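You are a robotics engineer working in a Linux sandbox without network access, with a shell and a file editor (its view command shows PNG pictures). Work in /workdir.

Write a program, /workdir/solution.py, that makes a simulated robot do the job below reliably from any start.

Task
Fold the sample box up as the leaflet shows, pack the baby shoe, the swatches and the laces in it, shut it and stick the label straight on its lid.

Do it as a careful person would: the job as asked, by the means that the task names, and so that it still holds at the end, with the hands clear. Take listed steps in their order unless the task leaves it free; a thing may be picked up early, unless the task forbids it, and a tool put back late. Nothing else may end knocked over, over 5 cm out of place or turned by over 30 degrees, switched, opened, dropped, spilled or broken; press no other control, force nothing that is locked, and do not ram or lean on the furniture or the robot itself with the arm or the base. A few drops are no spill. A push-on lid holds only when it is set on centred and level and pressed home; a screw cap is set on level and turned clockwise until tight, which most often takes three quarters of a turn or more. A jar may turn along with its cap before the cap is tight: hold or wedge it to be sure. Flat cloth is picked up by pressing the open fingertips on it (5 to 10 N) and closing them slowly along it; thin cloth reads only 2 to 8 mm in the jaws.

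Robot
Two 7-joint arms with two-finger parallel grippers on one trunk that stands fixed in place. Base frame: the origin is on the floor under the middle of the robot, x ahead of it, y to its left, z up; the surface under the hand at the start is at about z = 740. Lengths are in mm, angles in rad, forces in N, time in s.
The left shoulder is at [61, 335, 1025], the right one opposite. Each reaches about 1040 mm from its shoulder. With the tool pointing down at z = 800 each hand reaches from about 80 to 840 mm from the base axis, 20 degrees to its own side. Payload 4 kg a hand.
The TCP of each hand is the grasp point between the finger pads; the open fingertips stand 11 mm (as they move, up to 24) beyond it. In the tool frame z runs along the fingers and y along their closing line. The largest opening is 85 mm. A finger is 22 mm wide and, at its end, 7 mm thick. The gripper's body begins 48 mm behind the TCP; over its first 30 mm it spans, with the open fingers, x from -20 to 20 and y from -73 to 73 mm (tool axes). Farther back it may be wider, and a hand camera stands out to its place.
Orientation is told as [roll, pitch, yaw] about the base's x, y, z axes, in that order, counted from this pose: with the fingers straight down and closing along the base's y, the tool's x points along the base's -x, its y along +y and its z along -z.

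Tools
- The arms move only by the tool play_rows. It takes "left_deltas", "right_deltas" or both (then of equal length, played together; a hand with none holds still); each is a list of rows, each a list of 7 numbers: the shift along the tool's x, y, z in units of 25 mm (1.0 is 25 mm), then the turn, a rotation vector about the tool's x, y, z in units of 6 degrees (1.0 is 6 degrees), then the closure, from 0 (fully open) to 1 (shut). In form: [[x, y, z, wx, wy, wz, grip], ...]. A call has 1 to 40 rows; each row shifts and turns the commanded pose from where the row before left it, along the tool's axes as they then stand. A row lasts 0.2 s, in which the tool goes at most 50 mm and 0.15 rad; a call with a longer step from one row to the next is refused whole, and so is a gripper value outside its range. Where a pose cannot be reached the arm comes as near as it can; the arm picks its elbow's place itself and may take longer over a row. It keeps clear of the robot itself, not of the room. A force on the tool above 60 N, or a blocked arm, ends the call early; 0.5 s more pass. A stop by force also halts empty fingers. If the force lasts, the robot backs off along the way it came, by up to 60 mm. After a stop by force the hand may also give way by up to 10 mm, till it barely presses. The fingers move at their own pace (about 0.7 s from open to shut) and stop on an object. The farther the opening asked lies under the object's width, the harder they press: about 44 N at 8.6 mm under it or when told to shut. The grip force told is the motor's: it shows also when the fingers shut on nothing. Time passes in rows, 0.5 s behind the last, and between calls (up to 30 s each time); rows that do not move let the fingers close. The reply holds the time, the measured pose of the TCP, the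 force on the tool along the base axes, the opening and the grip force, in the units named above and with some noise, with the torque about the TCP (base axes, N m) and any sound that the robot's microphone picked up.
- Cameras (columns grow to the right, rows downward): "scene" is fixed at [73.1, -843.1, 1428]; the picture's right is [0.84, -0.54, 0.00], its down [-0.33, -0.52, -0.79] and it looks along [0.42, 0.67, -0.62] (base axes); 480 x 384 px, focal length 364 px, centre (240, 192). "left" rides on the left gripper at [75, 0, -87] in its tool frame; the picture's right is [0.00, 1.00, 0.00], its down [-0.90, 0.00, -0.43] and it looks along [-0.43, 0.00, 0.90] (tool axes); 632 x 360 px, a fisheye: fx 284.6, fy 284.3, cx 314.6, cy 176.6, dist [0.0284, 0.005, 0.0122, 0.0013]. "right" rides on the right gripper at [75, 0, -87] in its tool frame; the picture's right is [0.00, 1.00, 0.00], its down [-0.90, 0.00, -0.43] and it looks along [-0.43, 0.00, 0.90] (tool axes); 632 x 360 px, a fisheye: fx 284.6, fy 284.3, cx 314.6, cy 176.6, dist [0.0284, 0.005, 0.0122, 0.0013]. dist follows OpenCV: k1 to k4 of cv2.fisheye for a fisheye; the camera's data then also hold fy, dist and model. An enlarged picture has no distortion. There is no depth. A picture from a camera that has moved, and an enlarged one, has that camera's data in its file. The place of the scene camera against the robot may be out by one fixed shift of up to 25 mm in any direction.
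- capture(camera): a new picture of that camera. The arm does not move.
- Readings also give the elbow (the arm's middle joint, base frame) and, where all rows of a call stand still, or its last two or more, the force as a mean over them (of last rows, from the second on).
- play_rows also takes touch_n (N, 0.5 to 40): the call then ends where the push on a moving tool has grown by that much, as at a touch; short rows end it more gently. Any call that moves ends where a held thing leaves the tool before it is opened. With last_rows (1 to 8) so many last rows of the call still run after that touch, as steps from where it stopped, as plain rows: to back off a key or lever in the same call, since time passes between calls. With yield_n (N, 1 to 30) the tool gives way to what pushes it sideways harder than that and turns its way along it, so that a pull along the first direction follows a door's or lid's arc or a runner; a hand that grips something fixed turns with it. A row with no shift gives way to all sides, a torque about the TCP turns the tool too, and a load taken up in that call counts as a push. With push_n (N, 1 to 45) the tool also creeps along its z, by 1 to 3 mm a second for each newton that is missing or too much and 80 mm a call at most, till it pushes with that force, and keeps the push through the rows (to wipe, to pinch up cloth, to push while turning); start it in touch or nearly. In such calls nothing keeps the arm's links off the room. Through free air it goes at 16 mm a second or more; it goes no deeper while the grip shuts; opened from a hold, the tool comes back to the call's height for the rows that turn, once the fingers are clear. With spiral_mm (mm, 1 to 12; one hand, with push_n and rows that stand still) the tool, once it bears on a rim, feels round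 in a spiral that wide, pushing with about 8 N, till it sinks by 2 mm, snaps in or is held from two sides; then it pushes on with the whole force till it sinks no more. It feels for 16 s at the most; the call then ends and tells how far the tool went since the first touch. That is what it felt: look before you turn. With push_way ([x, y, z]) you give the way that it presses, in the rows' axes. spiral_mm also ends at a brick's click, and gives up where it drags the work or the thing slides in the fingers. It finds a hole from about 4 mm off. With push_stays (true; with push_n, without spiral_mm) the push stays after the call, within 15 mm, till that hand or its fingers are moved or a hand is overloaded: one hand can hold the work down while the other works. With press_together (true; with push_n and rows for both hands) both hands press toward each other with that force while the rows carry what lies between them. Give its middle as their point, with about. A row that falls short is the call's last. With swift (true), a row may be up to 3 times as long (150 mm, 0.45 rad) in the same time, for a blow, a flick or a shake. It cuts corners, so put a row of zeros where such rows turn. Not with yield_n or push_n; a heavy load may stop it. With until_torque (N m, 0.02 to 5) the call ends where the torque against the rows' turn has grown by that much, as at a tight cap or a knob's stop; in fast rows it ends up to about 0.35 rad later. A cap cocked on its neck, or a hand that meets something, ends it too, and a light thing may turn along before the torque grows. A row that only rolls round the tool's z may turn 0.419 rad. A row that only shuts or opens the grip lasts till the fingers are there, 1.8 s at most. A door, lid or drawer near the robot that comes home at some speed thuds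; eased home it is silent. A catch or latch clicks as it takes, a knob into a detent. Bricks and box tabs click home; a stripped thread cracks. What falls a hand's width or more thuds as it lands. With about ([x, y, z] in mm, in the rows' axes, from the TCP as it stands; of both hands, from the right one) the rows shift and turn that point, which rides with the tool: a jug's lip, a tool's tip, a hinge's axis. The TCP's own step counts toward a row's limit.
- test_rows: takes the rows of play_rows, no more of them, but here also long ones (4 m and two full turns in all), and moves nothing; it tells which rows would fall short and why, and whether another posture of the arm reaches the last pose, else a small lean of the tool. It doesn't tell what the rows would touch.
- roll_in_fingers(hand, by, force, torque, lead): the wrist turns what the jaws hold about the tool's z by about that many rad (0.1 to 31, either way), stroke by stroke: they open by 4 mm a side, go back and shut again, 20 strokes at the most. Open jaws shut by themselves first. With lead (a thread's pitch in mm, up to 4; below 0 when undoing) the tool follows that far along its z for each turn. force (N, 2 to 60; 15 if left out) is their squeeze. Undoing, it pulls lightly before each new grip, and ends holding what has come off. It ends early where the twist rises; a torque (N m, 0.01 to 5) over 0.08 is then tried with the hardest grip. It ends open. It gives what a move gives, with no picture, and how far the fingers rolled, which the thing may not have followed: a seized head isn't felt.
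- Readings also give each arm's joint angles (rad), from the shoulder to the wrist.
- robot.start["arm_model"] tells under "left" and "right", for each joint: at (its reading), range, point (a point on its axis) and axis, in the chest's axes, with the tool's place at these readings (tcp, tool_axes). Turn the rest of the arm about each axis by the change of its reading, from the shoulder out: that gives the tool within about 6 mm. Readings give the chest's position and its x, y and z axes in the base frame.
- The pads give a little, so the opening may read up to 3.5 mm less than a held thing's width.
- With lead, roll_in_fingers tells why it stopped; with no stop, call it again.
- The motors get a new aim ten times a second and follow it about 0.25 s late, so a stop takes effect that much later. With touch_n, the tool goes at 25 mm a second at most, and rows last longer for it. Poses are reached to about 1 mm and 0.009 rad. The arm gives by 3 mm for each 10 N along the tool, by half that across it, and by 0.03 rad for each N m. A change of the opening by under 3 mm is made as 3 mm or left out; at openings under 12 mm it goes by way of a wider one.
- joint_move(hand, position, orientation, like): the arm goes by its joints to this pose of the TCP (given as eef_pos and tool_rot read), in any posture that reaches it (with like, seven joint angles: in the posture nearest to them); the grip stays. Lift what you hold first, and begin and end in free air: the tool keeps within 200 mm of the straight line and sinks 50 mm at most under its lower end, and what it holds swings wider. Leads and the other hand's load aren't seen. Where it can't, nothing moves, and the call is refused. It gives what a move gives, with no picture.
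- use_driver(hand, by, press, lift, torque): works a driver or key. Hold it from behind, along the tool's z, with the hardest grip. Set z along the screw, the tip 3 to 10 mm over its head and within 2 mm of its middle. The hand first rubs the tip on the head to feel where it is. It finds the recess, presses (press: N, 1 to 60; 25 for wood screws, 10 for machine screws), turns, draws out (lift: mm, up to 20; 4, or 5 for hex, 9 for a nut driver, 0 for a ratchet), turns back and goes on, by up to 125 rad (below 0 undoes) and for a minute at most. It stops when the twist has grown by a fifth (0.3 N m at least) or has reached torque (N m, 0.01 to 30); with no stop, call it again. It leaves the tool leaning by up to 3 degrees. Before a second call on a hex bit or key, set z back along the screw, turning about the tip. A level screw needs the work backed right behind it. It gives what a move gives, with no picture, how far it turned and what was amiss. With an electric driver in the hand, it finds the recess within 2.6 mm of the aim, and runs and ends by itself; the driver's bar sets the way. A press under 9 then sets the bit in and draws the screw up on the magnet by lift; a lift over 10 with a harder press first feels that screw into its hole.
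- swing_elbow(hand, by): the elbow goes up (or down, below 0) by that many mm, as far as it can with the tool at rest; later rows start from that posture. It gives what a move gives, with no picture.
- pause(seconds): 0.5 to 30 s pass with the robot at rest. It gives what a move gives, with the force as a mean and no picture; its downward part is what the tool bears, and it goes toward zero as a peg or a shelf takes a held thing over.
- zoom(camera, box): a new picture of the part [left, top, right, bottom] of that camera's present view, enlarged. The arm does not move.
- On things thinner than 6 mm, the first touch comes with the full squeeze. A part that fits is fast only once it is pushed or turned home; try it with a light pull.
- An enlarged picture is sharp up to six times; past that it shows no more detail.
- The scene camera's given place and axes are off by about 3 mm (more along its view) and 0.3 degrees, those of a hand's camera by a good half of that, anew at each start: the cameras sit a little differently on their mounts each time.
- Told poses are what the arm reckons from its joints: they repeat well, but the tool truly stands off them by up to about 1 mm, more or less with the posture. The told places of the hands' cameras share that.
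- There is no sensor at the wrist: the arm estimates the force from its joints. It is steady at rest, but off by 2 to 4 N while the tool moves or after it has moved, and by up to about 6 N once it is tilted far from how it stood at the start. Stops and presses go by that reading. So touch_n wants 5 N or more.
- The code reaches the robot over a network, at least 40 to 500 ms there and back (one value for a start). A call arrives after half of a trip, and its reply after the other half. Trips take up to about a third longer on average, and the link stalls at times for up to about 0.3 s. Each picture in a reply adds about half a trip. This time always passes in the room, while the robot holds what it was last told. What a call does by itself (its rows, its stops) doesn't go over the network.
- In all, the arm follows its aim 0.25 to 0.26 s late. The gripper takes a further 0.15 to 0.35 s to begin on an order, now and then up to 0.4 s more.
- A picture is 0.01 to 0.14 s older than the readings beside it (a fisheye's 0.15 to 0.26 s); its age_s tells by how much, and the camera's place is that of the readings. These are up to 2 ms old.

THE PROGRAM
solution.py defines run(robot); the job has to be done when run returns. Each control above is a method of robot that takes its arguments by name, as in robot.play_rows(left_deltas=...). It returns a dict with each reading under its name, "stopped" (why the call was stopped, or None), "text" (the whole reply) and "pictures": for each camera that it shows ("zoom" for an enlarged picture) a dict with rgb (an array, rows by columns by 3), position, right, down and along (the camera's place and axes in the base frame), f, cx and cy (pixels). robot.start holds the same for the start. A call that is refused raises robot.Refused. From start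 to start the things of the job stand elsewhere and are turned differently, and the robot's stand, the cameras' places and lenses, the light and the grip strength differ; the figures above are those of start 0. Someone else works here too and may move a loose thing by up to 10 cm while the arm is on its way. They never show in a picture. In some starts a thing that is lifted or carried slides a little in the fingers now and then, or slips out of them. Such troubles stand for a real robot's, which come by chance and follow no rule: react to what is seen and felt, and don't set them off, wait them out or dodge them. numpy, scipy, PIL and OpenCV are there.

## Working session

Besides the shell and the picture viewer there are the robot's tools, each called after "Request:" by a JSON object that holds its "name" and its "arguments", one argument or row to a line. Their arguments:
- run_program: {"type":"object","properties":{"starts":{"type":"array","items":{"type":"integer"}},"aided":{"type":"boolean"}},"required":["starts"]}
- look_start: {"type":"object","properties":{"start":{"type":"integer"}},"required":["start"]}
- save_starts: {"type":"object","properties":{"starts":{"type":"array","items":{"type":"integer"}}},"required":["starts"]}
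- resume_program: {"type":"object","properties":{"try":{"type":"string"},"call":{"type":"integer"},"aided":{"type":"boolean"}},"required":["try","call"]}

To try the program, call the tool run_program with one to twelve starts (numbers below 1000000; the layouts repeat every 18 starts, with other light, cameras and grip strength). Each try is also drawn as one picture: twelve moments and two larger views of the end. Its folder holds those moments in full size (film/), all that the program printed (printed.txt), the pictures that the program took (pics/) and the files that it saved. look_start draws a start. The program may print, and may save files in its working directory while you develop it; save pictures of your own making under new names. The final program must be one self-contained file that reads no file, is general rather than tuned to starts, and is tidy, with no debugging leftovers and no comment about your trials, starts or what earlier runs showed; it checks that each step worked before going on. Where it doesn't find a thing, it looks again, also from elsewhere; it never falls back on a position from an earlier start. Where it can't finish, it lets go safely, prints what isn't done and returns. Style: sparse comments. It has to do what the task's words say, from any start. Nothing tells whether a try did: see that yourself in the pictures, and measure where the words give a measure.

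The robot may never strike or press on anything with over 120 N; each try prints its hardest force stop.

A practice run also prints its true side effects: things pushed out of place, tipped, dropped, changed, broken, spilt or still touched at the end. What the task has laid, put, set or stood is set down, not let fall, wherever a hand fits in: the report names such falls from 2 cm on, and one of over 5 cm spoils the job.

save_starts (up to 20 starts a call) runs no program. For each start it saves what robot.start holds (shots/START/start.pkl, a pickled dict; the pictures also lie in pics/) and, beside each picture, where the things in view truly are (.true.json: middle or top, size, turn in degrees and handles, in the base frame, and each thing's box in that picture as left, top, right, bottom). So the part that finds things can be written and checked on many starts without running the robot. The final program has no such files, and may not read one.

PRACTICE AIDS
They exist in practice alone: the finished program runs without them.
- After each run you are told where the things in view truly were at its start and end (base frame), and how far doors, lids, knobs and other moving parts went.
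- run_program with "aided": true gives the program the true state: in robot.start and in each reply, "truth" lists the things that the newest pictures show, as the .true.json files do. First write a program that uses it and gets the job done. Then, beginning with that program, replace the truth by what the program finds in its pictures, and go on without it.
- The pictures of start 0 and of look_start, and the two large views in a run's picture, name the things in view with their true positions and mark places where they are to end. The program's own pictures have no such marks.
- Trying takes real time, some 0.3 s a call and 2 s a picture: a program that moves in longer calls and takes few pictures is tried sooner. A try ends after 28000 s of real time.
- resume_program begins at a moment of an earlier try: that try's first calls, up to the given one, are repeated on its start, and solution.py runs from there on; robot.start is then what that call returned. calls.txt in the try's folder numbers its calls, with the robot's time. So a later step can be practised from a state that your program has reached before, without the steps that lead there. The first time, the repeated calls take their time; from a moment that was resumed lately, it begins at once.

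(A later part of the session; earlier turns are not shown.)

```bash
cd /workdir; cat src/b_see.py src/c_plan.py
```

```text
# ---------------------------------------------------------------- seeing
def ramp(x, a, b):
    return np.clip((x - a) / (b - a), 0, 1).astype(np.float32)


class View:
    """A hand camera's picture, balanced against the grey of the room, with a soft mask for each colour."""

    def __init__(self, pic, hand, mount=np.zeros(6)):
        self.hand = hand
        self.told = {k: np.array(v) if isinstance(v, (list, tuple)) else v for k, v in pic.items() if k != 'rgb'}
        self.remount(mount)
        rgb = cv2.GaussianBlur(np.asarray(pic['rgb'], np.float32), (0, 0), 0.6) + 4
        hi, lo = rgb.max(2), rgb.min(2)
        grey = (hi - lo < 0.22 * hi) & (hi > np.percentile(hi, 45))
        r, g, b = (rgb / (np.median(rgb[grey], 0) if grey.sum() > 500 else hi.mean())).transpose(2, 0, 1)
        warm, rosy = np.log(r / b), np.log(r / g)
        self.warm, self.light = warm.astype(np.float32), g.astype(np.float32)
        lit = ramp(g, 0.08, 0.14)
        self.mask = {
            'card': ramp(warm, 0.08, 0.32) * ramp(rosy - 0.55 * warm, 0.04, 0) * ramp(g, 0.15, 0.25),
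            'pale': ramp(abs(warm), 0.32, 0.08) * ramp(g, 0.42, 0.58),
            'gold': ramp(warm, 0.05, 0.3),
            'red': ramp(rosy, 0.2, 0.4) * ramp(rosy - 0.76 * warm, -0.02, 0.04) * lit,
            'blue': ramp(-warm, 0.35, 0.6) * lit,
            'brown': ramp(warm, 0.12, 0.28) * ramp(rosy - 0.44 * warm, -0.02, 0.03) * ramp(rosy - 0.85 * warm, 0.03, -0.03) * ramp(g, 0.85, 0.7) * lit,
            'slate': ramp(-warm, 0.02, 0.1) * ramp(-warm, 0.6, 0.45) * ramp(g, 0.75, 0.6) * lit,
        }

    def remount(self, mount):
        """Corrects the camera's place by a shift (mm) and a turn (degrees) in its own axes."""
        axes = np.column_stack([self.told[k] for k in ('right', 'down', 'along')])
        self.at, self.axes = self.told['position'] + axes @ mount[:3], axes @ turn(mount[3:], 1)

    def pixel(self, P):
        c, (x, y, z) = self.told, np.moveaxis((np.asarray(P, float) - self.at) @ self.axes, -1, 0)
        r = np.maximum(np.hypot(x, y), 1e-9)
        t = np.minimum(np.arctan2(r, z), 1.5)
        s = t * np.polyval([*c['dist'][::-1], 1], t * t) / r
        return np.stack([c['cx'] + c['f'] * x * s, c['cy'] + c['fy'] * y * s], -1)

    @staticmethod
    def sample(image, uv):
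        uv = (uv - 0.5).astype(np.float32)
        return cv2.remap(image, uv[..., 0], uv[..., 1], cv2.INTER_LINEAR)

    def plan(self, image, F, w, cells, cell):
        """The image as it lies on the level w above the table, in a square round the frame F."""
        g = np.arange(-cells, cells + 1) * cell
        return self.sample(image, self.pixel(F.o + np.dstack(np.broadcast_arrays(g[:, None], g, w)) @ F.M.T))


def stencil(polygon, rim, yaw, cell, n):
    """Weights that average over a polygon, or over a rim that wide round it."""
    fine = np.zeros((4 * n, 4 * n), np.uint8)
    points = (polygon @ rz(yaw)[:2, :2].T)[:, ::-1] * 4 / cell + 2 * n - 0.5
    cv2.fillPoly(fine, [np.round(points * 16).astype(np.int32)], 255, shift=4)
    if rim:
        fine = 255 * ((cv2.distanceTransform(255 - fine, cv2.DIST_L2, 3) < 1 + 4 * rim / cell) & (fine == 0)).astype(np.uint8)
    k = cv2.resize(fine, (n, n), interpolation=cv2.INTER_AREA).astype(np.float32)
    return k / k.sum()


def search(views, look, F, reach, yaws, cell, allowed=None):
    """Score and frame of the best fit within `reach` of F; a look lists patches (colour, level, polygon, rim, weight)."""
    half = math.ceil(max(np.linalg.norm(p[2], axis=1).max() + p[3] for p in look) / cell)
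    m = round(reach / cell)
    plans = {key: np.max([v.plan(v.mask[key[0]], F, key[1], m + half, cell) for v in views], 0) for key in {p[:2] for p in look}}
    g = np.arange(-m, m + 1) * cell
    places = F.o[:2] + np.dstack(np.broadcast_arrays(g[:, None], g)) @ F.M[:2, :2].T
    barred = 0 if allowed is None else 9.0 * ~allowed(places)
    best = (-9, F)
    for yaw in yaws:
        score = -barred
        for key, plan in plans.items():
            k = sum(p[4] * stencil(p[2], p[3], yaw, cell, 2 * half + 1) for p in look if p[:2] == key)
            score = score + cv2.matchTemplate(plan, k.astype(np.float32), cv2.TM_CCORR)
        i = np.unravel_index(score.argmax(), score.shape)
        if score[i] > best[0]:
            best = (float(score[i]), Frame(*places[i], wrap(F.yaw + yaw), F.o[2]))
    return best


def edge_marks(view, F, shape, reach):
    """Where the edges of a shape show: points of the model, and their normals and places in the picture."""
    edges, inner, outer = shape
    P, T = [], []
    eye = F.local(view.at)[:2]
    for a, b, low, high in edges:
        t = unit(b - a)
        for d in np.arange(3, np.linalg.norm(b - a) - 2.9, 4.0):
            P.append(V(*(a + t * d), low if (eye - a) @ V(t[1], -t[0]) > 0 else high))
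            T.append(V(*t, 0))
    P, T = np.array(P), np.array(T)
    world = F.o + P @ F.M.T
    uv = view.pixel(world)
    along = view.pixel(world + T @ F.M.T) - uv
    out = view.pixel(world + np.cross(T, (0, 0, 1)) @ F.M.T) - uv
    normal = along[:, ::-1] * (1, -1) / np.maximum(np.linalg.norm(along, axis=1), 1e-9)[:, None]
    scale = (normal * out).sum(1)
    normal *= np.sign(scale)[:, None]
    steps = np.arange(-30, 30.1, 0.5)
    line = uv[:, None] + normal[:, None] * steps[:, None]
    inside, outside = (view.sample(view.mask[name], line) for name in (inner, outer))
    k = np.r_[np.ones(6), np.zeros(9)][None].astype(np.float32) / 6
    fit = np.minimum(cv2.filter2D(inside, -1, k), cv2.filter2D(outside, -1, k[:, ::-1]))
    drop = cv2.filter2D(inside - outside, -1, V([1, 1, 1, 0, -1, -1, -1]) / 6)
    worth = (fit > 0.6) * drop * (abs(steps) < np.clip(reach * abs(scale), 2, 24)[:, None])
    i = np.clip(worth.argmax(1), 6, len(steps) - 7)
    good = (worth.max(1) > 0.2) & (abs(scale) > 0.25)
    rows, near = np.arange(len(i))[:, None], i[:, None] + np.arange(-5, 6)
    signal = view.sample(view.warm if 'card' in (inner, outer) else view.light, line)[rows, near]
    slope = np.maximum(np.gradient(signal, axis=1) * np.sign(signal[:, -1:] - signal[:, :1]), 0) ** 2 + 1e-9
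    shift = (slope * steps[near]).sum(1) / slope.sum(1) - 0.3 * (inner == 'card')
    return P[good], normal[good], (uv + normal * shift[:, None])[good]


def misfit(view, F, marks):
    P, normal, uv = marks
    return ((view.pixel(F.o + P @ F.M.T) - uv) * normal).sum(1)


def fit_edges(views, F, shape, reach=10.0):
    """The frame near F whose edges lie on those seen, and how unsure it is at the worst (mm or degrees)."""
    for r in (reach, max(reach / 3, 3), 2):
        marks = [edge_marks(v, F, shape, r) for v in views]
        errors = lambda d: np.concatenate([misfit(v, F.moved(*d), m) for v, m in zip(views, marks)] + [d * (0.02, 0.02, 0.04)])
        fit = least_squares(errors, np.zeros(3), loss='cauchy', f_scale=max(0.6, r / 5))
        F = F.moved(*fit.x)
    return F, 2 * np.sqrt(np.diag(np.linalg.inv(fit.jac.T @ fit.jac + 1e-6 * np.eye(3))).max())


def fit_mounts(views, F):
    """How each camera sits on its hand, from views of the flat blank at F."""
    spread = np.r_[([1.7] * 3 + [0.17] * 3 + [1.0] * 3) * 2, 50, 50, 20, [0.3] * 3 * len(views)]
    x = np.zeros(len(spread))

    def place(x):
        for i, v in enumerate(views):
            own = x[:9] if v.hand == L else x[9:18]
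            v.remount(own[:6])
            v.at = v.at + own[6:] + x[21 + 3 * i:24 + 3 * i]
        return F.moved(*x[18:21])

    def errors(x):
        G = place(x)
        return np.concatenate([0.6 * soft * np.arctan(misfit(v, G, m) / soft) for v, m in zip(views, marks)] + [x / spread])

    for reach, soft in ((10, 3), (4, 1.3), (2, 1)):
        G = place(x)
        marks = [edge_marks(v, G, FLAT, reach) for v in views]
        x = least_squares(errors, x, max_nfev=12).x
    return {L: x[:6], R: x[9:15]}


def table_edge(views, limit):
    """The x of the table's near edge: the last step from dark to light short of `limit`."""
    rise = []
    for v in views:
        light, card = (v.plan(image, Frame(300, 0, 0), 0, 100, 4)[50:150] for image in (v.light, v.mask['card']))
        step = np.log(np.maximum(light[2:], 0.05) / np.maximum(light[:-2], 0.05))
        rise.append(np.clip(step, 0, 0.3) * (light[2:] > 0.6) * (card[2:] + card[:-2] < 0.5))
    x = 104 + 4 * np.arange(98)
    strength = np.sort(rise, 0)[-2:].min(0).mean(1) * (x < limit)
    return float(x[strength > 0.6 * strength.max()].max() if strength.max() > 0.08 else limit)


def sides(polygon, low, high, keep=lambda u, v: True):
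    """Those edges of an upright prism whose middles `keep` lets through."""
    return [(a, b, low, high) for a, b in zip(polygon, np.roll(polygon, -1, 0)) if keep(*(a + b) / 2)]


def blob(colour, w, polygon, rim, weight=1.0):
    return [(colour, w, polygon, 0, weight), (colour, w, polygon, rim, -weight)]


BLANK = mirrored([(-131.5, 12), (-131, 86), (-127.5, 97), (-126.5, 124), (-113, 148.5), (-72, 148.5), (-65, 147), (-64, 160),
                  (-60, 164), (-57.5, 232), (-48, 235), (-26, 235), (-20, 232.8), (20, 232.8), (26, 235), (48, 235), (57.5, 232),
                  (60, 164), (64, 160), (65, 147), (72, 148.5), (113, 148.5), (126.5, 124), (128, 94), (134, 86), (142, 103),
                  (162, 124), (186, 140), (228, 140), (247, 85), (258, 76), (298, 76), (311, 69), (316.5, 56)])
SHOE = mirrored([(-62, 6), (-55, 15), (-42, 19), (-15, 18), (10, 21), (30, 25), (46, 20), (57, 10), (61, 3)])
OUTLINE = {'baby shoe': SHOE, 'swatches': rect(-33, 33, -21, 21), 'laces': rect(-38, 38, -12, 12), 'boot': 2.04 * SHOE,
           'label': rect(-46, 96, -60, 60), 'leaflet': rect(-64, 270, -230, 230)}
HEIGHT = {'baby shoe': 44, 'swatches': 17, 'laces': 18, 'boot': 70, 'label': 75, 'leaflet': 0}

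# A shape is its edges, the colour inside and the colour outside.
FRONT = sides(rect(-65.4, 0, -88, 88), 0, 69, lambda u, v: u < -60)
FLAT = (sides(BLANK, 0, CARD), 'card', 'pale')
FLAP = {s: (sides(BLANK, 0, CARD, lambda u, v: s * v > 161) + FRONT, 'card', 'pale') for s in NAME}
TRAY = (sides(rect(-62, 30, -94.7, 94.7), 0, 70, lambda u, v: abs(v) > 90) + FRONT, 'card', 'pale')
SHUT = (sides(rect(-65.4, 65.4, -94.7, 94.7), 0, 70), 'card', 'pale')
ON_FEEDER = (sides(rect(-12, 46, -50, 50), 75, 75, lambda u, v: u > 0), 'pale', 'slate')
ON_LID = (sides(rect(-46, 46, -50, 50), LID, LID), 'pale', 'card')
LAID = (sides(rect(-46, 46, -50, 50), LID + 1, LID + 1, lambda u, v: u > v), 'pale', 'card')

# For each thing: its look, the turns that it may have, the grid of the search and the least score.
LOOKS = {
    'baby shoe': (blob('red', 20, SHOE, 10, 1.5) + [('red', 30, rect(-50, -25, -7, 7), 0, -0.2)], range(0, 360, 10), 4, 0.42),
    'swatches': (blob('brown', 17, rect(-33, 2.5, -21, 21), 7, 0.8) + blob('gold', 17, rect(6.5, 11.5, -2.5, 2.5), 3, 0.3)
                 + [('pale', 17, rect(4, 33, -21, 21), 0, 0.2), ('red', 17, OUTLINE['swatches'], 0, -1),
                    ('card', 17, rect(-33, 2.5, -21, 21), 0, -0.5)], range(0, 360, 10), 3, 0.55),
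    'laces': ([('blue', 12, rect(16, 37, -10, 10), 0, 0.5), ('blue', 12, rect(-37, -16, -10, 10), 0, 0.5),
               ('blue', 12, rect(-13, 13, -9, 9), 0, -0.6), ('blue', 12, rect(-37, 37, -11, 11), 7, -1.2)], range(0, 180, 10), 3, 0.5),
    'boot': (blob('blue', 25, OUTLINE['boot'], 15, 1.3), range(0, 360, 15), 8, 0.5),
    'label': ([('slate', 75, rect(46, 94, -58, 58), 0, 0.5), ('slate', 75, rect(-14, 46, 50, 58), 0, 0.15),
               ('slate', 75, rect(-14, 46, -58, -50), 0, 0.15), ('slate', 75, rect(-46, 46, -50, 50), 0, -0.6),
               ('pale', 75, rect(-46, 46, -50, 50), 0, 0.25), ('slate', 75, OUTLINE['label'], 20, -0.3)], range(-66, 67, 6), 4, 0.55),
}


def spot(views, name, near=None, allowed=None):
    """The frame of a thing, near a place or anywhere on the table; None where no view shows it."""
    look, yaws, cell, least = LOOKS[name]
    F, radius = (Frame(520, 0, 0), 600) if near is None else (near.moved(0, 0, -near.yaw), 130)
    (score, F), view = max(((search([v], look, F, radius, yaws, cell, allowed), v) for v in views), key=lambda r: r[0][0])
    score, F = search([view], look, F, 8, [a + b for a in range(-10, 11, 2) for b in (0, 180)[:1 + (max(yaws) > 180)]], 1)
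    note('spot', name, score, F)
    return F if score > least else None


def spot_blank(views):
    score, F = search(views, blob('card', 2, BLANK, 25), Frame(450, 0, 0), 280, range(-60, 61, 3), 5)
    note('spot', 'blank', score, F)
    return fit_edges(views, F, FLAT, 14)[0] if score > 0.45 else None


def spot_shape(view, F, shape, radius=110, least=0.4):
    """The frame near F at which a view shows the edges of a shape, or None."""
    eye, look = F.local(view.at)[:2], []
    edges = [e for e in shape[0] if np.linalg.norm(e[1] - e[0]) > 15]
    whole = sum(np.linalg.norm(b - a) for a, b, _, _ in edges)
    for a, b, low, high in edges:
        out = unit(b - a)[::-1] * (1, -1)
        w, share = low if (eye - a) @ out > 0 else high, np.linalg.norm(b - a) / whole
        look += [(shape[1], w, V(a, b, b + k * 9 * out, a + k * 9 * out), 0, -k * share) for k in (-1, 1)]
    score, F = search([view], look, F, radius, range(-18, 19, 3), 3)
    F, unsure = fit_edges([view], F, shape, 7)
    note('spot', 'shape %.1f' % unsure, score, F)
    return F if score > least and unsure < 4 else None


def share(view, colour, F, points):
    """How much of a colour a view shows at these points of a frame."""
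    return float(view.sample(view.mask[colour], view.pixel(F.o + np.array(points, float) @ F.M.T)[None]).mean())


# ---------------------------------------------------------------- finding things and choosing places
# Zones round the box (u from, u to, |v| up to) that each thing has to stay out of.
LOW, TALL = [(-66, 66, 238), (-15, 15, 268)], [(-115, 115, 240), (-30, 30, 303)]
FOLDING_ROOM = {'swatches': LOW, 'laces': LOW, 'leaflet': LOW, 'boot': TALL, 'label': TALL,
                'baby shoe': [(-66, 66, 238), (-25, 25, 283), (-112, 112, 190)]}
PACKING_ROOM = {**dict.fromkeys(('swatches', 'laces', 'baby shoe'), [(-130, 200, 160), (20, 170, 210)]),
                **dict.fromkeys(('boot', 'label'), [(-90, 160, 190)]), 'leaflet': [(-66, 130, 170)]}
OUTLOOKS = [(500, 310, 1060, 270), (460, 250, 1080, 90), (620, 270, 1060, 130), (380, 300, 1080, 220)]


def outlook(A, i):
    """Views of the table from the i-th pair of high poses."""
    x, y, z, yaw = OUTLOOKS[i]
    A.travel({h: V(x, h * y, z, h * yaw, 0, 0, 85) for h in NAME}, 290)
    return A.look(L, R)


class Table:
    """The near edge of the table and the places at which the things were last seen."""

    def __init__(self):
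        self.edge, self.things = 0.0, {}

    def within(self, places):
        return (places[..., 0] > self.edge - 10) & (places[..., 0] < self.edge + 600)

    def note(self, views):
        for name in LOOKS:
            F = spot(views, name, allowed=self.within)
            if F is not None:
                self.things[name] = F

    def seek(self, A, name):
        """Looks for a thing from one place after another."""
        for i in range(len(OUTLOOKS)):
            F = spot(outlook(A, i), name, allowed=self.within)
            if F is not None:
                self.things[name] = F
                return F
        raise Trouble('the %s cannot be found' % name)

    def survey(self, A):
        """Finds the flat blank, sets the cameras right by it and notes what lies round it."""
        views = [View(A.robot.start['pictures'][NAME[h]], h) for h in NAME]
        for i in range(len(OUTLOOKS)):
            views += outlook(A, i)
            B = spot_blank(views[-2:])
            if B is None:
                continue
            A.go({L: [B.pose(L, 50, 110, 230, 180, gap=85)], R: [B.pose(R, -20, 150, 230, 90, gap=85)]}, 45, 8.4)
            views += A.look(L, R)
            B = spot_blank(views[-2:])
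            if B is None:
                continue
            alike = [v for v in views if len(edge_marks(v, B, FLAT, 8)[0]) > 110]
            if min(sum(v.hand == h for v in alike) for h in NAME) >= 2:
                break
        if B is None:
            raise Trouble('the flat box cannot be found')
        A.mount = fit_mounts(alike, B) if alike else A.mount
        for v in views:
            v.remount(A.mount[v.hand])
        B = fit_edges(views[-2:], B, FLAT, 5)[0]
        self.edge = table_edge(views, B.o[0] - 40)
        self.things['leaflet'] = Frame(self.edge + 470, -330, 0).tilted(0, 54)
        self.note(views[2:])
        for name in LOOKS:
            if name not in self.things and name != 'boot':
                self.seek(A, name)
        note('survey', len(alike), self.edge, B, *A.mount.values())
        return B

    def best_place(self, room, poses, near=None):
        """The frame for the box that best keeps its zones clear of the things and the hand poses within reach."""
        places = V(*[(x, y, 0) for x in np.arange(max(self.edge + 85, 390), self.edge + 281, 10) for y in range(-150, 151, 10)])
        borders = {name: V(*[F.at(*p, 0) for a, b, _, _ in sides(OUTLINE[name], 0, 0) for p in span(a, b, 12)])
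                   for name, F in self.things.items()}
        cost = (((places[:, :2] - (440, 0)) / (50, 60)) ** 2).sum(1)
        if near is not None:
            cost += np.linalg.norm((places - near.o)[:, :2], axis=1) / 15
        best = (math.inf,)
        for yaw in range(-30, 31, 3):
            clear = np.full(len(places), 30.0)
            for name, points in borders.items():
                u, v, _ = np.moveaxis((points - places[:, None]) @ rz(yaw), -1, 0)
                for a, b, side in room[name]:
                    clear = np.minimum(clear, np.maximum(np.maximum(a - u, u - b), abs(v) - side).min(1))
            arm = np.linalg.norm(V(*[wrist(h, q) for h, q in poses(Frame(0, 0, yaw))])[:, None] + places, axis=-1)
            total = (cost + 0.4 * abs(yaw) + np.interp(clear, (-100, 6, 30), (300, 0, -12))
                     + np.interp(arm.min(0), (100, 262, 285), (400, 10, 0)) + np.interp(arm.max(0), (660, 700, 900), (0, 15, 400)))
            i = total.argmin()
            best = min(best, (total[i], *places[i, :2], yaw, clear[i], arm[:, i].min(), arm[:, i].max()))
        note('place', *best)
        return Frame(*best[1:4])

    def folding_place(self):
        def poses(B):
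            return [(L, lid_grip(B, 88, 0, -50)), (R, front_grip(B, 76))] + [
                (s, q) for s in NAME for q in (astride(B, s, 205, 72, 42, 40), straddle(B, s, 80, 138, 45, 48), ear_pose(B, s, -1, 0))]

        return self.best_place(FOLDING_ROOM, poses)

    def packing_place(self, near):
        psi = label_angle(self.things['label'])

        def poses(B):
            return [(L, laying(label_place(B), psi, *p)) for p in LAYING] + [
                (h, q) for h in NAME for q in (top_grip(B, h, -24, 75), lane(B, h, 0, 60), wing_grip(B, h, 0, 100, 0, 44))] + [
                (L, backed(wing_grip(B, L, 66, -20, 7, 12), 70)), (R, side_view(B))]

        return self.best_place(PACKING_ROOM, poses, near)
```

```bash
cd /workdir; cat src/d_fold.py
```

```text
# ---------------------------------------------------------------- folding the front and the back wall
class Crease:
    """Fingertip poses in the plane across a crease; e points from the crease out along the flat flap."""

    def __init__(self, B, s, at, e, yaw):
        self.B, self.s, self.at, self.e, self.yaw = B, s, V(*at), V(*e), yaw
        self.out = B.M @ V(e[0], s * e[1], 0)

    def tip(self, x, w, gap=0.0):
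        return self.B.pose(self.s, *(self.at + self.e * x), w, self.yaw, gap=gap)

    def corner(self, a, r):
        """The fingertip's corner on the edge of a flap that is r long and raised by a."""
        c, sn = cs(a)
        return self.tip(r * c + 1.4 * sn + 6.5, 1.4 + r * sn - 1.4 * c)

    def vector(self, a, radial, along):
        c, sn = cs(a)
        return self.out * (radial * c - along * sn) + V(0, 0, radial * sn + along * c)


def peel(A, C, length, squeeze, lift, end):
    """Pushes on a flap's edge from the table and takes it up along its arc by friction."""
    h = C.s
    for extra in range(3):
        down = pushing(h, C.corner(0, length + 7 + 3 * extra), (0, 0, -4 - 2 * extra))
        A.move(h, raised(down, 9), down, down, pushing(h, C.corner(0, length), C.vector(0, -squeeze(0), -3 - extra)), speed=6)
        off = (A.pose(h) - C.corner(0, length))[:3]
        log(A, 'push %.1f' % (off @ C.out), [h, -h], C.B)
        if off[2] < 1.6:
            break
        A.move(h, raised(A.pose(h), 8))
    length += np.clip(off @ C.out, -6, 4)
    angles = [0, *span(0, 20, 5.1), 20, *span(20, end, 8.5)]
    A.move(h, *(pushing(h, C.corner(a, length), C.vector(a, -squeeze(a), lift * min(1, a / 14) - 0.5)) for a in angles))
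    log(A, 'peeled', [h], C.B)


def front_grip(B, a, gap=0.0, r=43.0, out=0.0):
    """The right hand's pinch on the front wall, raised by a."""
    c, s = cs(a)
    return B.grip(R, V(-64 - r * c - out * s, 50, 1.4 + r * s - out * c), V(-c, 0, s), (0, -1, 0), gap, 90)


def lid_grip(B, a, gap=0.0, bend=0.0):
    """The left hand's pinch on the lid from its side, with the back wall raised by a."""
    wall, e, v = V(cs(a)[0], 0, cs(a)[1]), V(cs(a + bend)[0], 0, cs(a + bend)[1]), V(0, 1, 0)
    c, s = cs(80)
    return B.grip(L, V(64, 62, 1.4) + 68.3 * wall + 110 * e, c * e + s * v, c * v - s * e, gap, 270)


def raise_front(A, B):
    """Raises the front wall and takes hold of it; gives the blank's frame, or None where the fingers missed."""
    for _ in range(4):
        hold = B.pose(L, 10, -25, CARD + 2.8, 180, 14, 25)
        C = Crease(B, R, (-64, 30), (-1, 0), 90)
        A.travel({L: raised(hold, 50), R: raised(C.corner(0, 74.5), 55)}, 80)
        views = A.look(L, R)
        F = spot_blank(views) if min(len(edge_marks(v, B, FLAT, 6)[0]) for v in views) < 25 else fit_edges(views, B, FLAT, 6)[0]
        note('blank', F, *(len(edge_marks(v, B, FLAT, 6)[0]) for v in views))
        if F is None:
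            return None
        same, B = B.near(F, 8, 3), F
        if same:
            break
    hold = B.pose(L, 10, -25, CARD + 2.8, 180, 14, 25)
    C = Crease(B, R, (-64, 30), (-1, 0), 90)
    A.travel({L: raised(hold, 6), R: raised(C.corner(0, 74.5), 6)}, 0)
    A.press(L, hold, 26, 6 * C.out)
    a = next((a for a in range(64, 86, 2) if reach(R, front_grip(B, a)) > 275), 86)
    for _ in range(3):
        peel(A, C, 67.5, lambda a: 13 - a / 14, 3.5, 82)
        A.pause(2)
        catch = front_grip(B, a, 80, 33, max(0, 68 * cs(a - 36)[1] - 34))
        A.move(R, C.tip(45, 80), backed(catch, 55), catch, speed=25)
        A.move(R, front_grip(B, a, 44, 38), speed=10, wait=1)
        caught = A.shut(R, front_grip(B, a))
        log(A, 'pinched %d' % a, [R], B)
        if caught:
            break
        A.move(R, backed(A.aim[R], 40), C.tip(81, 60), raised(C.corner(0, 74.5), 6))
    A.move(L, backed(hold, 60), aside(L, 220))
    return B if caught else None


def raise_back(A, B, D):
    """Lifts the blank by its front wall, creases both walls in the air and lands it at D; False where it was lost."""
    E = Frame(445, 0, 0)
    air = E.tilted(305, -16)
    a = 90 - np.hypot(*A.aim[R][4:6])
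    A.go({R: [front_grip(B.tilted(150, 0), a), front_grip(B.toward(E, 0.7).tilted(240, 0), a - 12), front_grip(air, 25)],
          L: [backed(lid_grip(air, 0, 85), 100)]}, 35)
    air = E.tilted(305, -21)
    for a in (-2, -14, 10, -2):
        if not A.holds(R):
            return False
        A.move(L, backed(lid_grip(air, a, 85), 90), lid_grip(air, a, 85), speed=30)
        A.move(L, lid_grip(air, a), speed=10, wait=3)
        log(A, 'lid', [R, L], E)
        if A.holds(L):
            break
        A.open(L, 85)
        A.move(L, backed(A.aim[L], 90))

    # Share of the way to D, lift, pitch, front wall, back wall, lid; then the rows to get there and the rest in seconds.
    now = (0, 305, -21, 20, a, 0)
    for *then, rows, rest in ((0, 130, 25, 143, 25, 0, 16, 10), (1, 70, 0, 90, 75, 0, 10, 0), (1, 0, 0, 80, 105, 0, 7, 0),
                              (1, 0, 0, 76, 138, -40, 8, 2), (1, 0, 0, 100, 90, -42, 8, 0), (1, 0, 0, 90, 88, -20, 3, 0)):
        if not (A.holds(L) and A.holds(R)):
            return False
        path = [(E.toward(D, t).tilted(lift, pitch), *angles) for t, lift, pitch, *angles in np.linspace(now, then, rows + 1)[1:]]
        A.go({R: [front_grip(F, f) for F, f, _, _ in path], L: [lid_grip(F, b, 0, lid) for F, _, b, lid in path]}, 35, abreast=True)
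        log(A, 'carried', [R, L], D)
        if rest:
            A.pause(rest)
        now = then
    A.bear(L, 15)
    A.open(R, 30)
    A.move(R, backed(A.aim[R], 60))
    return A.holds(L)


# ---------------------------------------------------------------- folding the sides
def find_box(A, h, B, shape, v=25.0):
    """Looks down on the box from its front, and again from other places till its shape shows."""
    for du, dv, dw in ((0, 0, 0), (-25, 30, 40), (-40, 90, 90)):
        q = B.pose(h, -30 + du, v + dv, 175 + dw, gap=60)
        A.travel({h: q}, 140)
        view, = A.look(h)
        F = spot_shape(view, B, shape)
        if F is not None and B.near(F, 25, 8):
            log(A, 'box', [], F)
            return F, view
        B = F or B
    if F is None:
        raise Trouble('the box does not look as it should')
    return F, view


def ear_pose(B, s, end, a):
    """The fingertip behind the front (-1) or the back (1) ear, turned in by a."""
    c, sn = cs(a)
    off = 1.4 + 11 * abs(c) + 6 * max(sn, 0)
    return B.pose(s, end * (66 - 46 * sn + off * c), 90 + 46 * c + off * sn, np.interp(a, (0, 150), (24, 14)),
                  0, -2 - 12 * end * min(a / 90, 1), 25)


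def fold_ear(A, B, s, end):
    """Sweeps an ear right round, so that it springs back no farther than square."""
    behind = B.pose(s, 90 * end - 3, 139, 26, 8, -8 * end, 25)
    A.move(s, backed(behind, 65), behind, *(ear_pose(B, s, end, a) for a in span(-10, 172, 20)), speed=30, wait=10)
    log(A, 'ear', [s], B)
    A.move(s, ear_pose(B, s, end, 130), ear_pose(B, s, end, 90), B.pose(s, end * 5, 120, 30, 0, -4 * end, 25),
           B.pose(s, 0, 160, 90, 0, 0, 25))


def erect_front(A, B):
    way = [B.pose(R, u, 55, w, 0, 0, 10) for u, w in ((-60, 110), (-110, 95), (-105, 45), (-74, 45), (-86, 45))]
    A.move(R, *way[:4], speed=30, wait=3)
    A.move(R, way[4], speed=5)
    A.move(R, way[1])


def hem_grip(B, s, outer, inner, gap=0.0):
    """The pinch on the inner wall, with the outer and the inner wall at these angles to the table."""
    hem = V(93.3, 1.4) + 68 * cs(outer) + 6.8 * cs(0.85 * outer + 0.15 * inner)
    return B.pose(s, 0, *(hem + 43 * cs(inner)), 0, 0, 90 - inner, gap)


def lift_side(A, B, s):
    """Creases the inner and the outer wall of a side and leaves them half raised."""
    C = Crease(B, s, (0, 168.1), (0, 1), 0)
    for _ in range(3):
        A.move(s, C.tip(73, 70), raised(C.corner(0, 73), 8))
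        peel(A, C, 66, lambda a: 11 - a / 20, 2.5, 92)
        A.move(s, C.tip(45, 80), backed(hem_grip(B, s, 0, 64, 72), 45), hem_grip(B, s, 0, 64, 72), speed=25)
        caught = A.shut(s, hem_grip(B, s, 0, 64))
        log(A, 'hem', [s], B)
        if caught:
            A.move(s, *(hem_grip(B, s, a, 64 + a / 2) for a in span(0, 76, 15)), speed=20)
            A.move(s, hem_grip(B, s, 45, 82), hem_grip(B, s, 45, 82, 40), backed(hem_grip(B, s, 45, 82, 40), 45), speed=20)
            log(A, 'let go', [s], B)
            return
        A.move(s, backed(A.aim[s], 45))
    raise Trouble('the %s side does not come up' % NAME[s])


def astride(B, s, v, w, lean, gap):
    """Jaws across the side wall, leaning outward by `lean`, and toward the robot to keep the hand off the lid."""
    (c, sn), up, front = cs(np.interp(lean, (0, 48), (20, 6))), V(0, *cs(90 - lean)), V(-1, 0, 0)
    return B.grip(s, V(28, v, w) + (11 * sn - 0.8) * up, c * up + sn * front, c * front - sn * up, gap, 0)


def straddle(B, s, outer, inner, d, lean, gap=None):
    """The inner fingertip on the inner wall, d from the hem, and the outer one against the outer wall."""
    c, sn = cs(lean)
    tip = V(93.3, 1.4) + 68 * cs(outer) + 6.8 * cs(outer + 10) + d * cs(inner) + 1.4 * cs(inner - 90)
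    if gap is None:
        n = cs(outer - 90)
        gap = (2 - (tip - (93.3, 1.4)) @ n) / (V(c, -sn) @ n)
    return astride(B, s, *(tip + gap / 2 * V(c, -sn)), lean, gap)


def roll_side(A, B, s):
    """Rolls the inner wall over the ears and presses its tabs into their slots."""
    P = lambda *poses: [straddle(B, s, *p) for p in poses]
    A.move(s, astride(B, s, 215, 130, 25, 40), astride(B, s, 205, 72, 42, 40))
    A.move(s, *P((40, 82, 34, 45, 40), (58, 104, 34, 45, 45), (74, 122, 38, 48, 55), (80, 138, 45, 48, 62)), speed=15)
    log(A, 'astride', [s], B)
    A.move(s, *P((83, 152, 45, 45), (84, 166, 44, 40), (84, 180, 42, 32), (85, 200, 41, 22), (86, 220, 40, 12)), speed=6, spin=4)
    log(A, 'level', [s], B)
    A.move(s, *P((88, 240, 40, 4), (90, 255, 42, 0)), speed=5, spin=4)
    log(A, 'down', [s], B)
    A.clicks = 0
    if A.force(s)[2] < 24:
        A.move(s, astride(B, s, 87.5, 15, 0, 15), speed=5)
        for _ in range(3):
            A.move(s, astride(B, s, 88, 3, 0, 15), speed=3)
            A.bear(s, 30)
            A.move(s, shifted(A.aim[s], 2 * s * B.M[:, 1], 0), wait=2)
            A.bear(s, 42)
            log(A, 'pressed', [s], B)
            A.open(s, 14)
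            log(A, 'loose', [s], B)
            if A.clicks >= 2:
                break
    A.move(s, astride(B, s, 90, 40, 0, 14), speed=10)
    A.open(s, 30)
    A.move(s, astride(B, s, 90, 100, 0, 30))


def fold_side(A, B, s):
    """Folds the ears and the double wall of one side while the other hand holds the box down."""
    B, _ = find_box(A, s, B, FLAP[s], 165)
    for end in (-1, 1):
        fold_ear(A, B, s, end)
    if s == R:
        erect_front(A, B)
        A.move(L, raised(lid_grip(B, 93, 0, -10), -8), speed=15)
        A.bear(L, 18)
        log(A, 'held', [L], B)
    B, _ = find_box(A, s, B, FLAP[s], 185)
    lift_side(A, B, s)
    for _ in range(3):
        roll_side(A, B, s)
        A.travel({s: B.pose(s, -20, 110, 175, gap=60)}, 110)
        view, = A.look(s)
        outside = share(view, 'card', B, [(u, s * v, 45) for u in range(-40, 21, 10) for v in (108, 114, 120)])
        log(A, 'outside %.2f clicks %d' % (outside, A.clicks), [], B)
        if outside < 0.3:
            return B
    raise Trouble('the %s side does not lock' % NAME[s])


def hold_wall(A, B):
    """The right hand takes the finished right wall and holds the box down by it."""
    A.move(R, B.pose(R, -10, 90, 100, gap=34))
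    A.move(R, B.pose(R, -10, 90, 48, gap=34), speed=20)
    if not A.shut(R, A.aim[R]):
        raise Trouble('the right wall is not between the fingers')
    A.bear(R, 20)
    log(A, 'wall held', [R, L], B)


def lean_lid(A, B):
    """The left hand bends the lid back, out of the hands' way, and lets go of it."""
    A.settle(L) if abs(A.force(L)[2]) < 6 else A.bear(L, 0)
    A.move(L, *(lid_grip(B, 88, 0, b) for b in (-20, -35, -50)), speed=20, wait=8)
    A.move(L, lid_grip(B, 88, 0, -25), lid_grip(B, 88, 50, -25), backed(lid_grip(B, 88, 50, -25), 100))
    A.move(L, B.pose(L, 20, 220, 200, 150, 0, 30, 60))


def fold_box(A, table):
    for _ in range(3):
        B = table.survey(A)
        D = table.folding_place()
        B = raise_front(A, B)
        if B is not None and raise_back(A, B, D):
            break
        let_go(A)
    else:
        raise Trouble('the front and the back wall do not come up')
    B = fold_side(A, D, R)
    hold_wall(A, B)
    lean_lid(A, B)
    F = fold_side(A, B, L)
    W = table.packing_place(F)
    A.move(L, lane(F, L, 0, 60))
    A.bear(R, 2)
    A.move(R, raised(W.pose(R, *(F.local(A.aim[R][:3]) * (1, -1, 1))), 0), speed=20, spin=4)
    A.open(R, 34)
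    A.move(R, raised(A.aim[R], 70))
    return W
```

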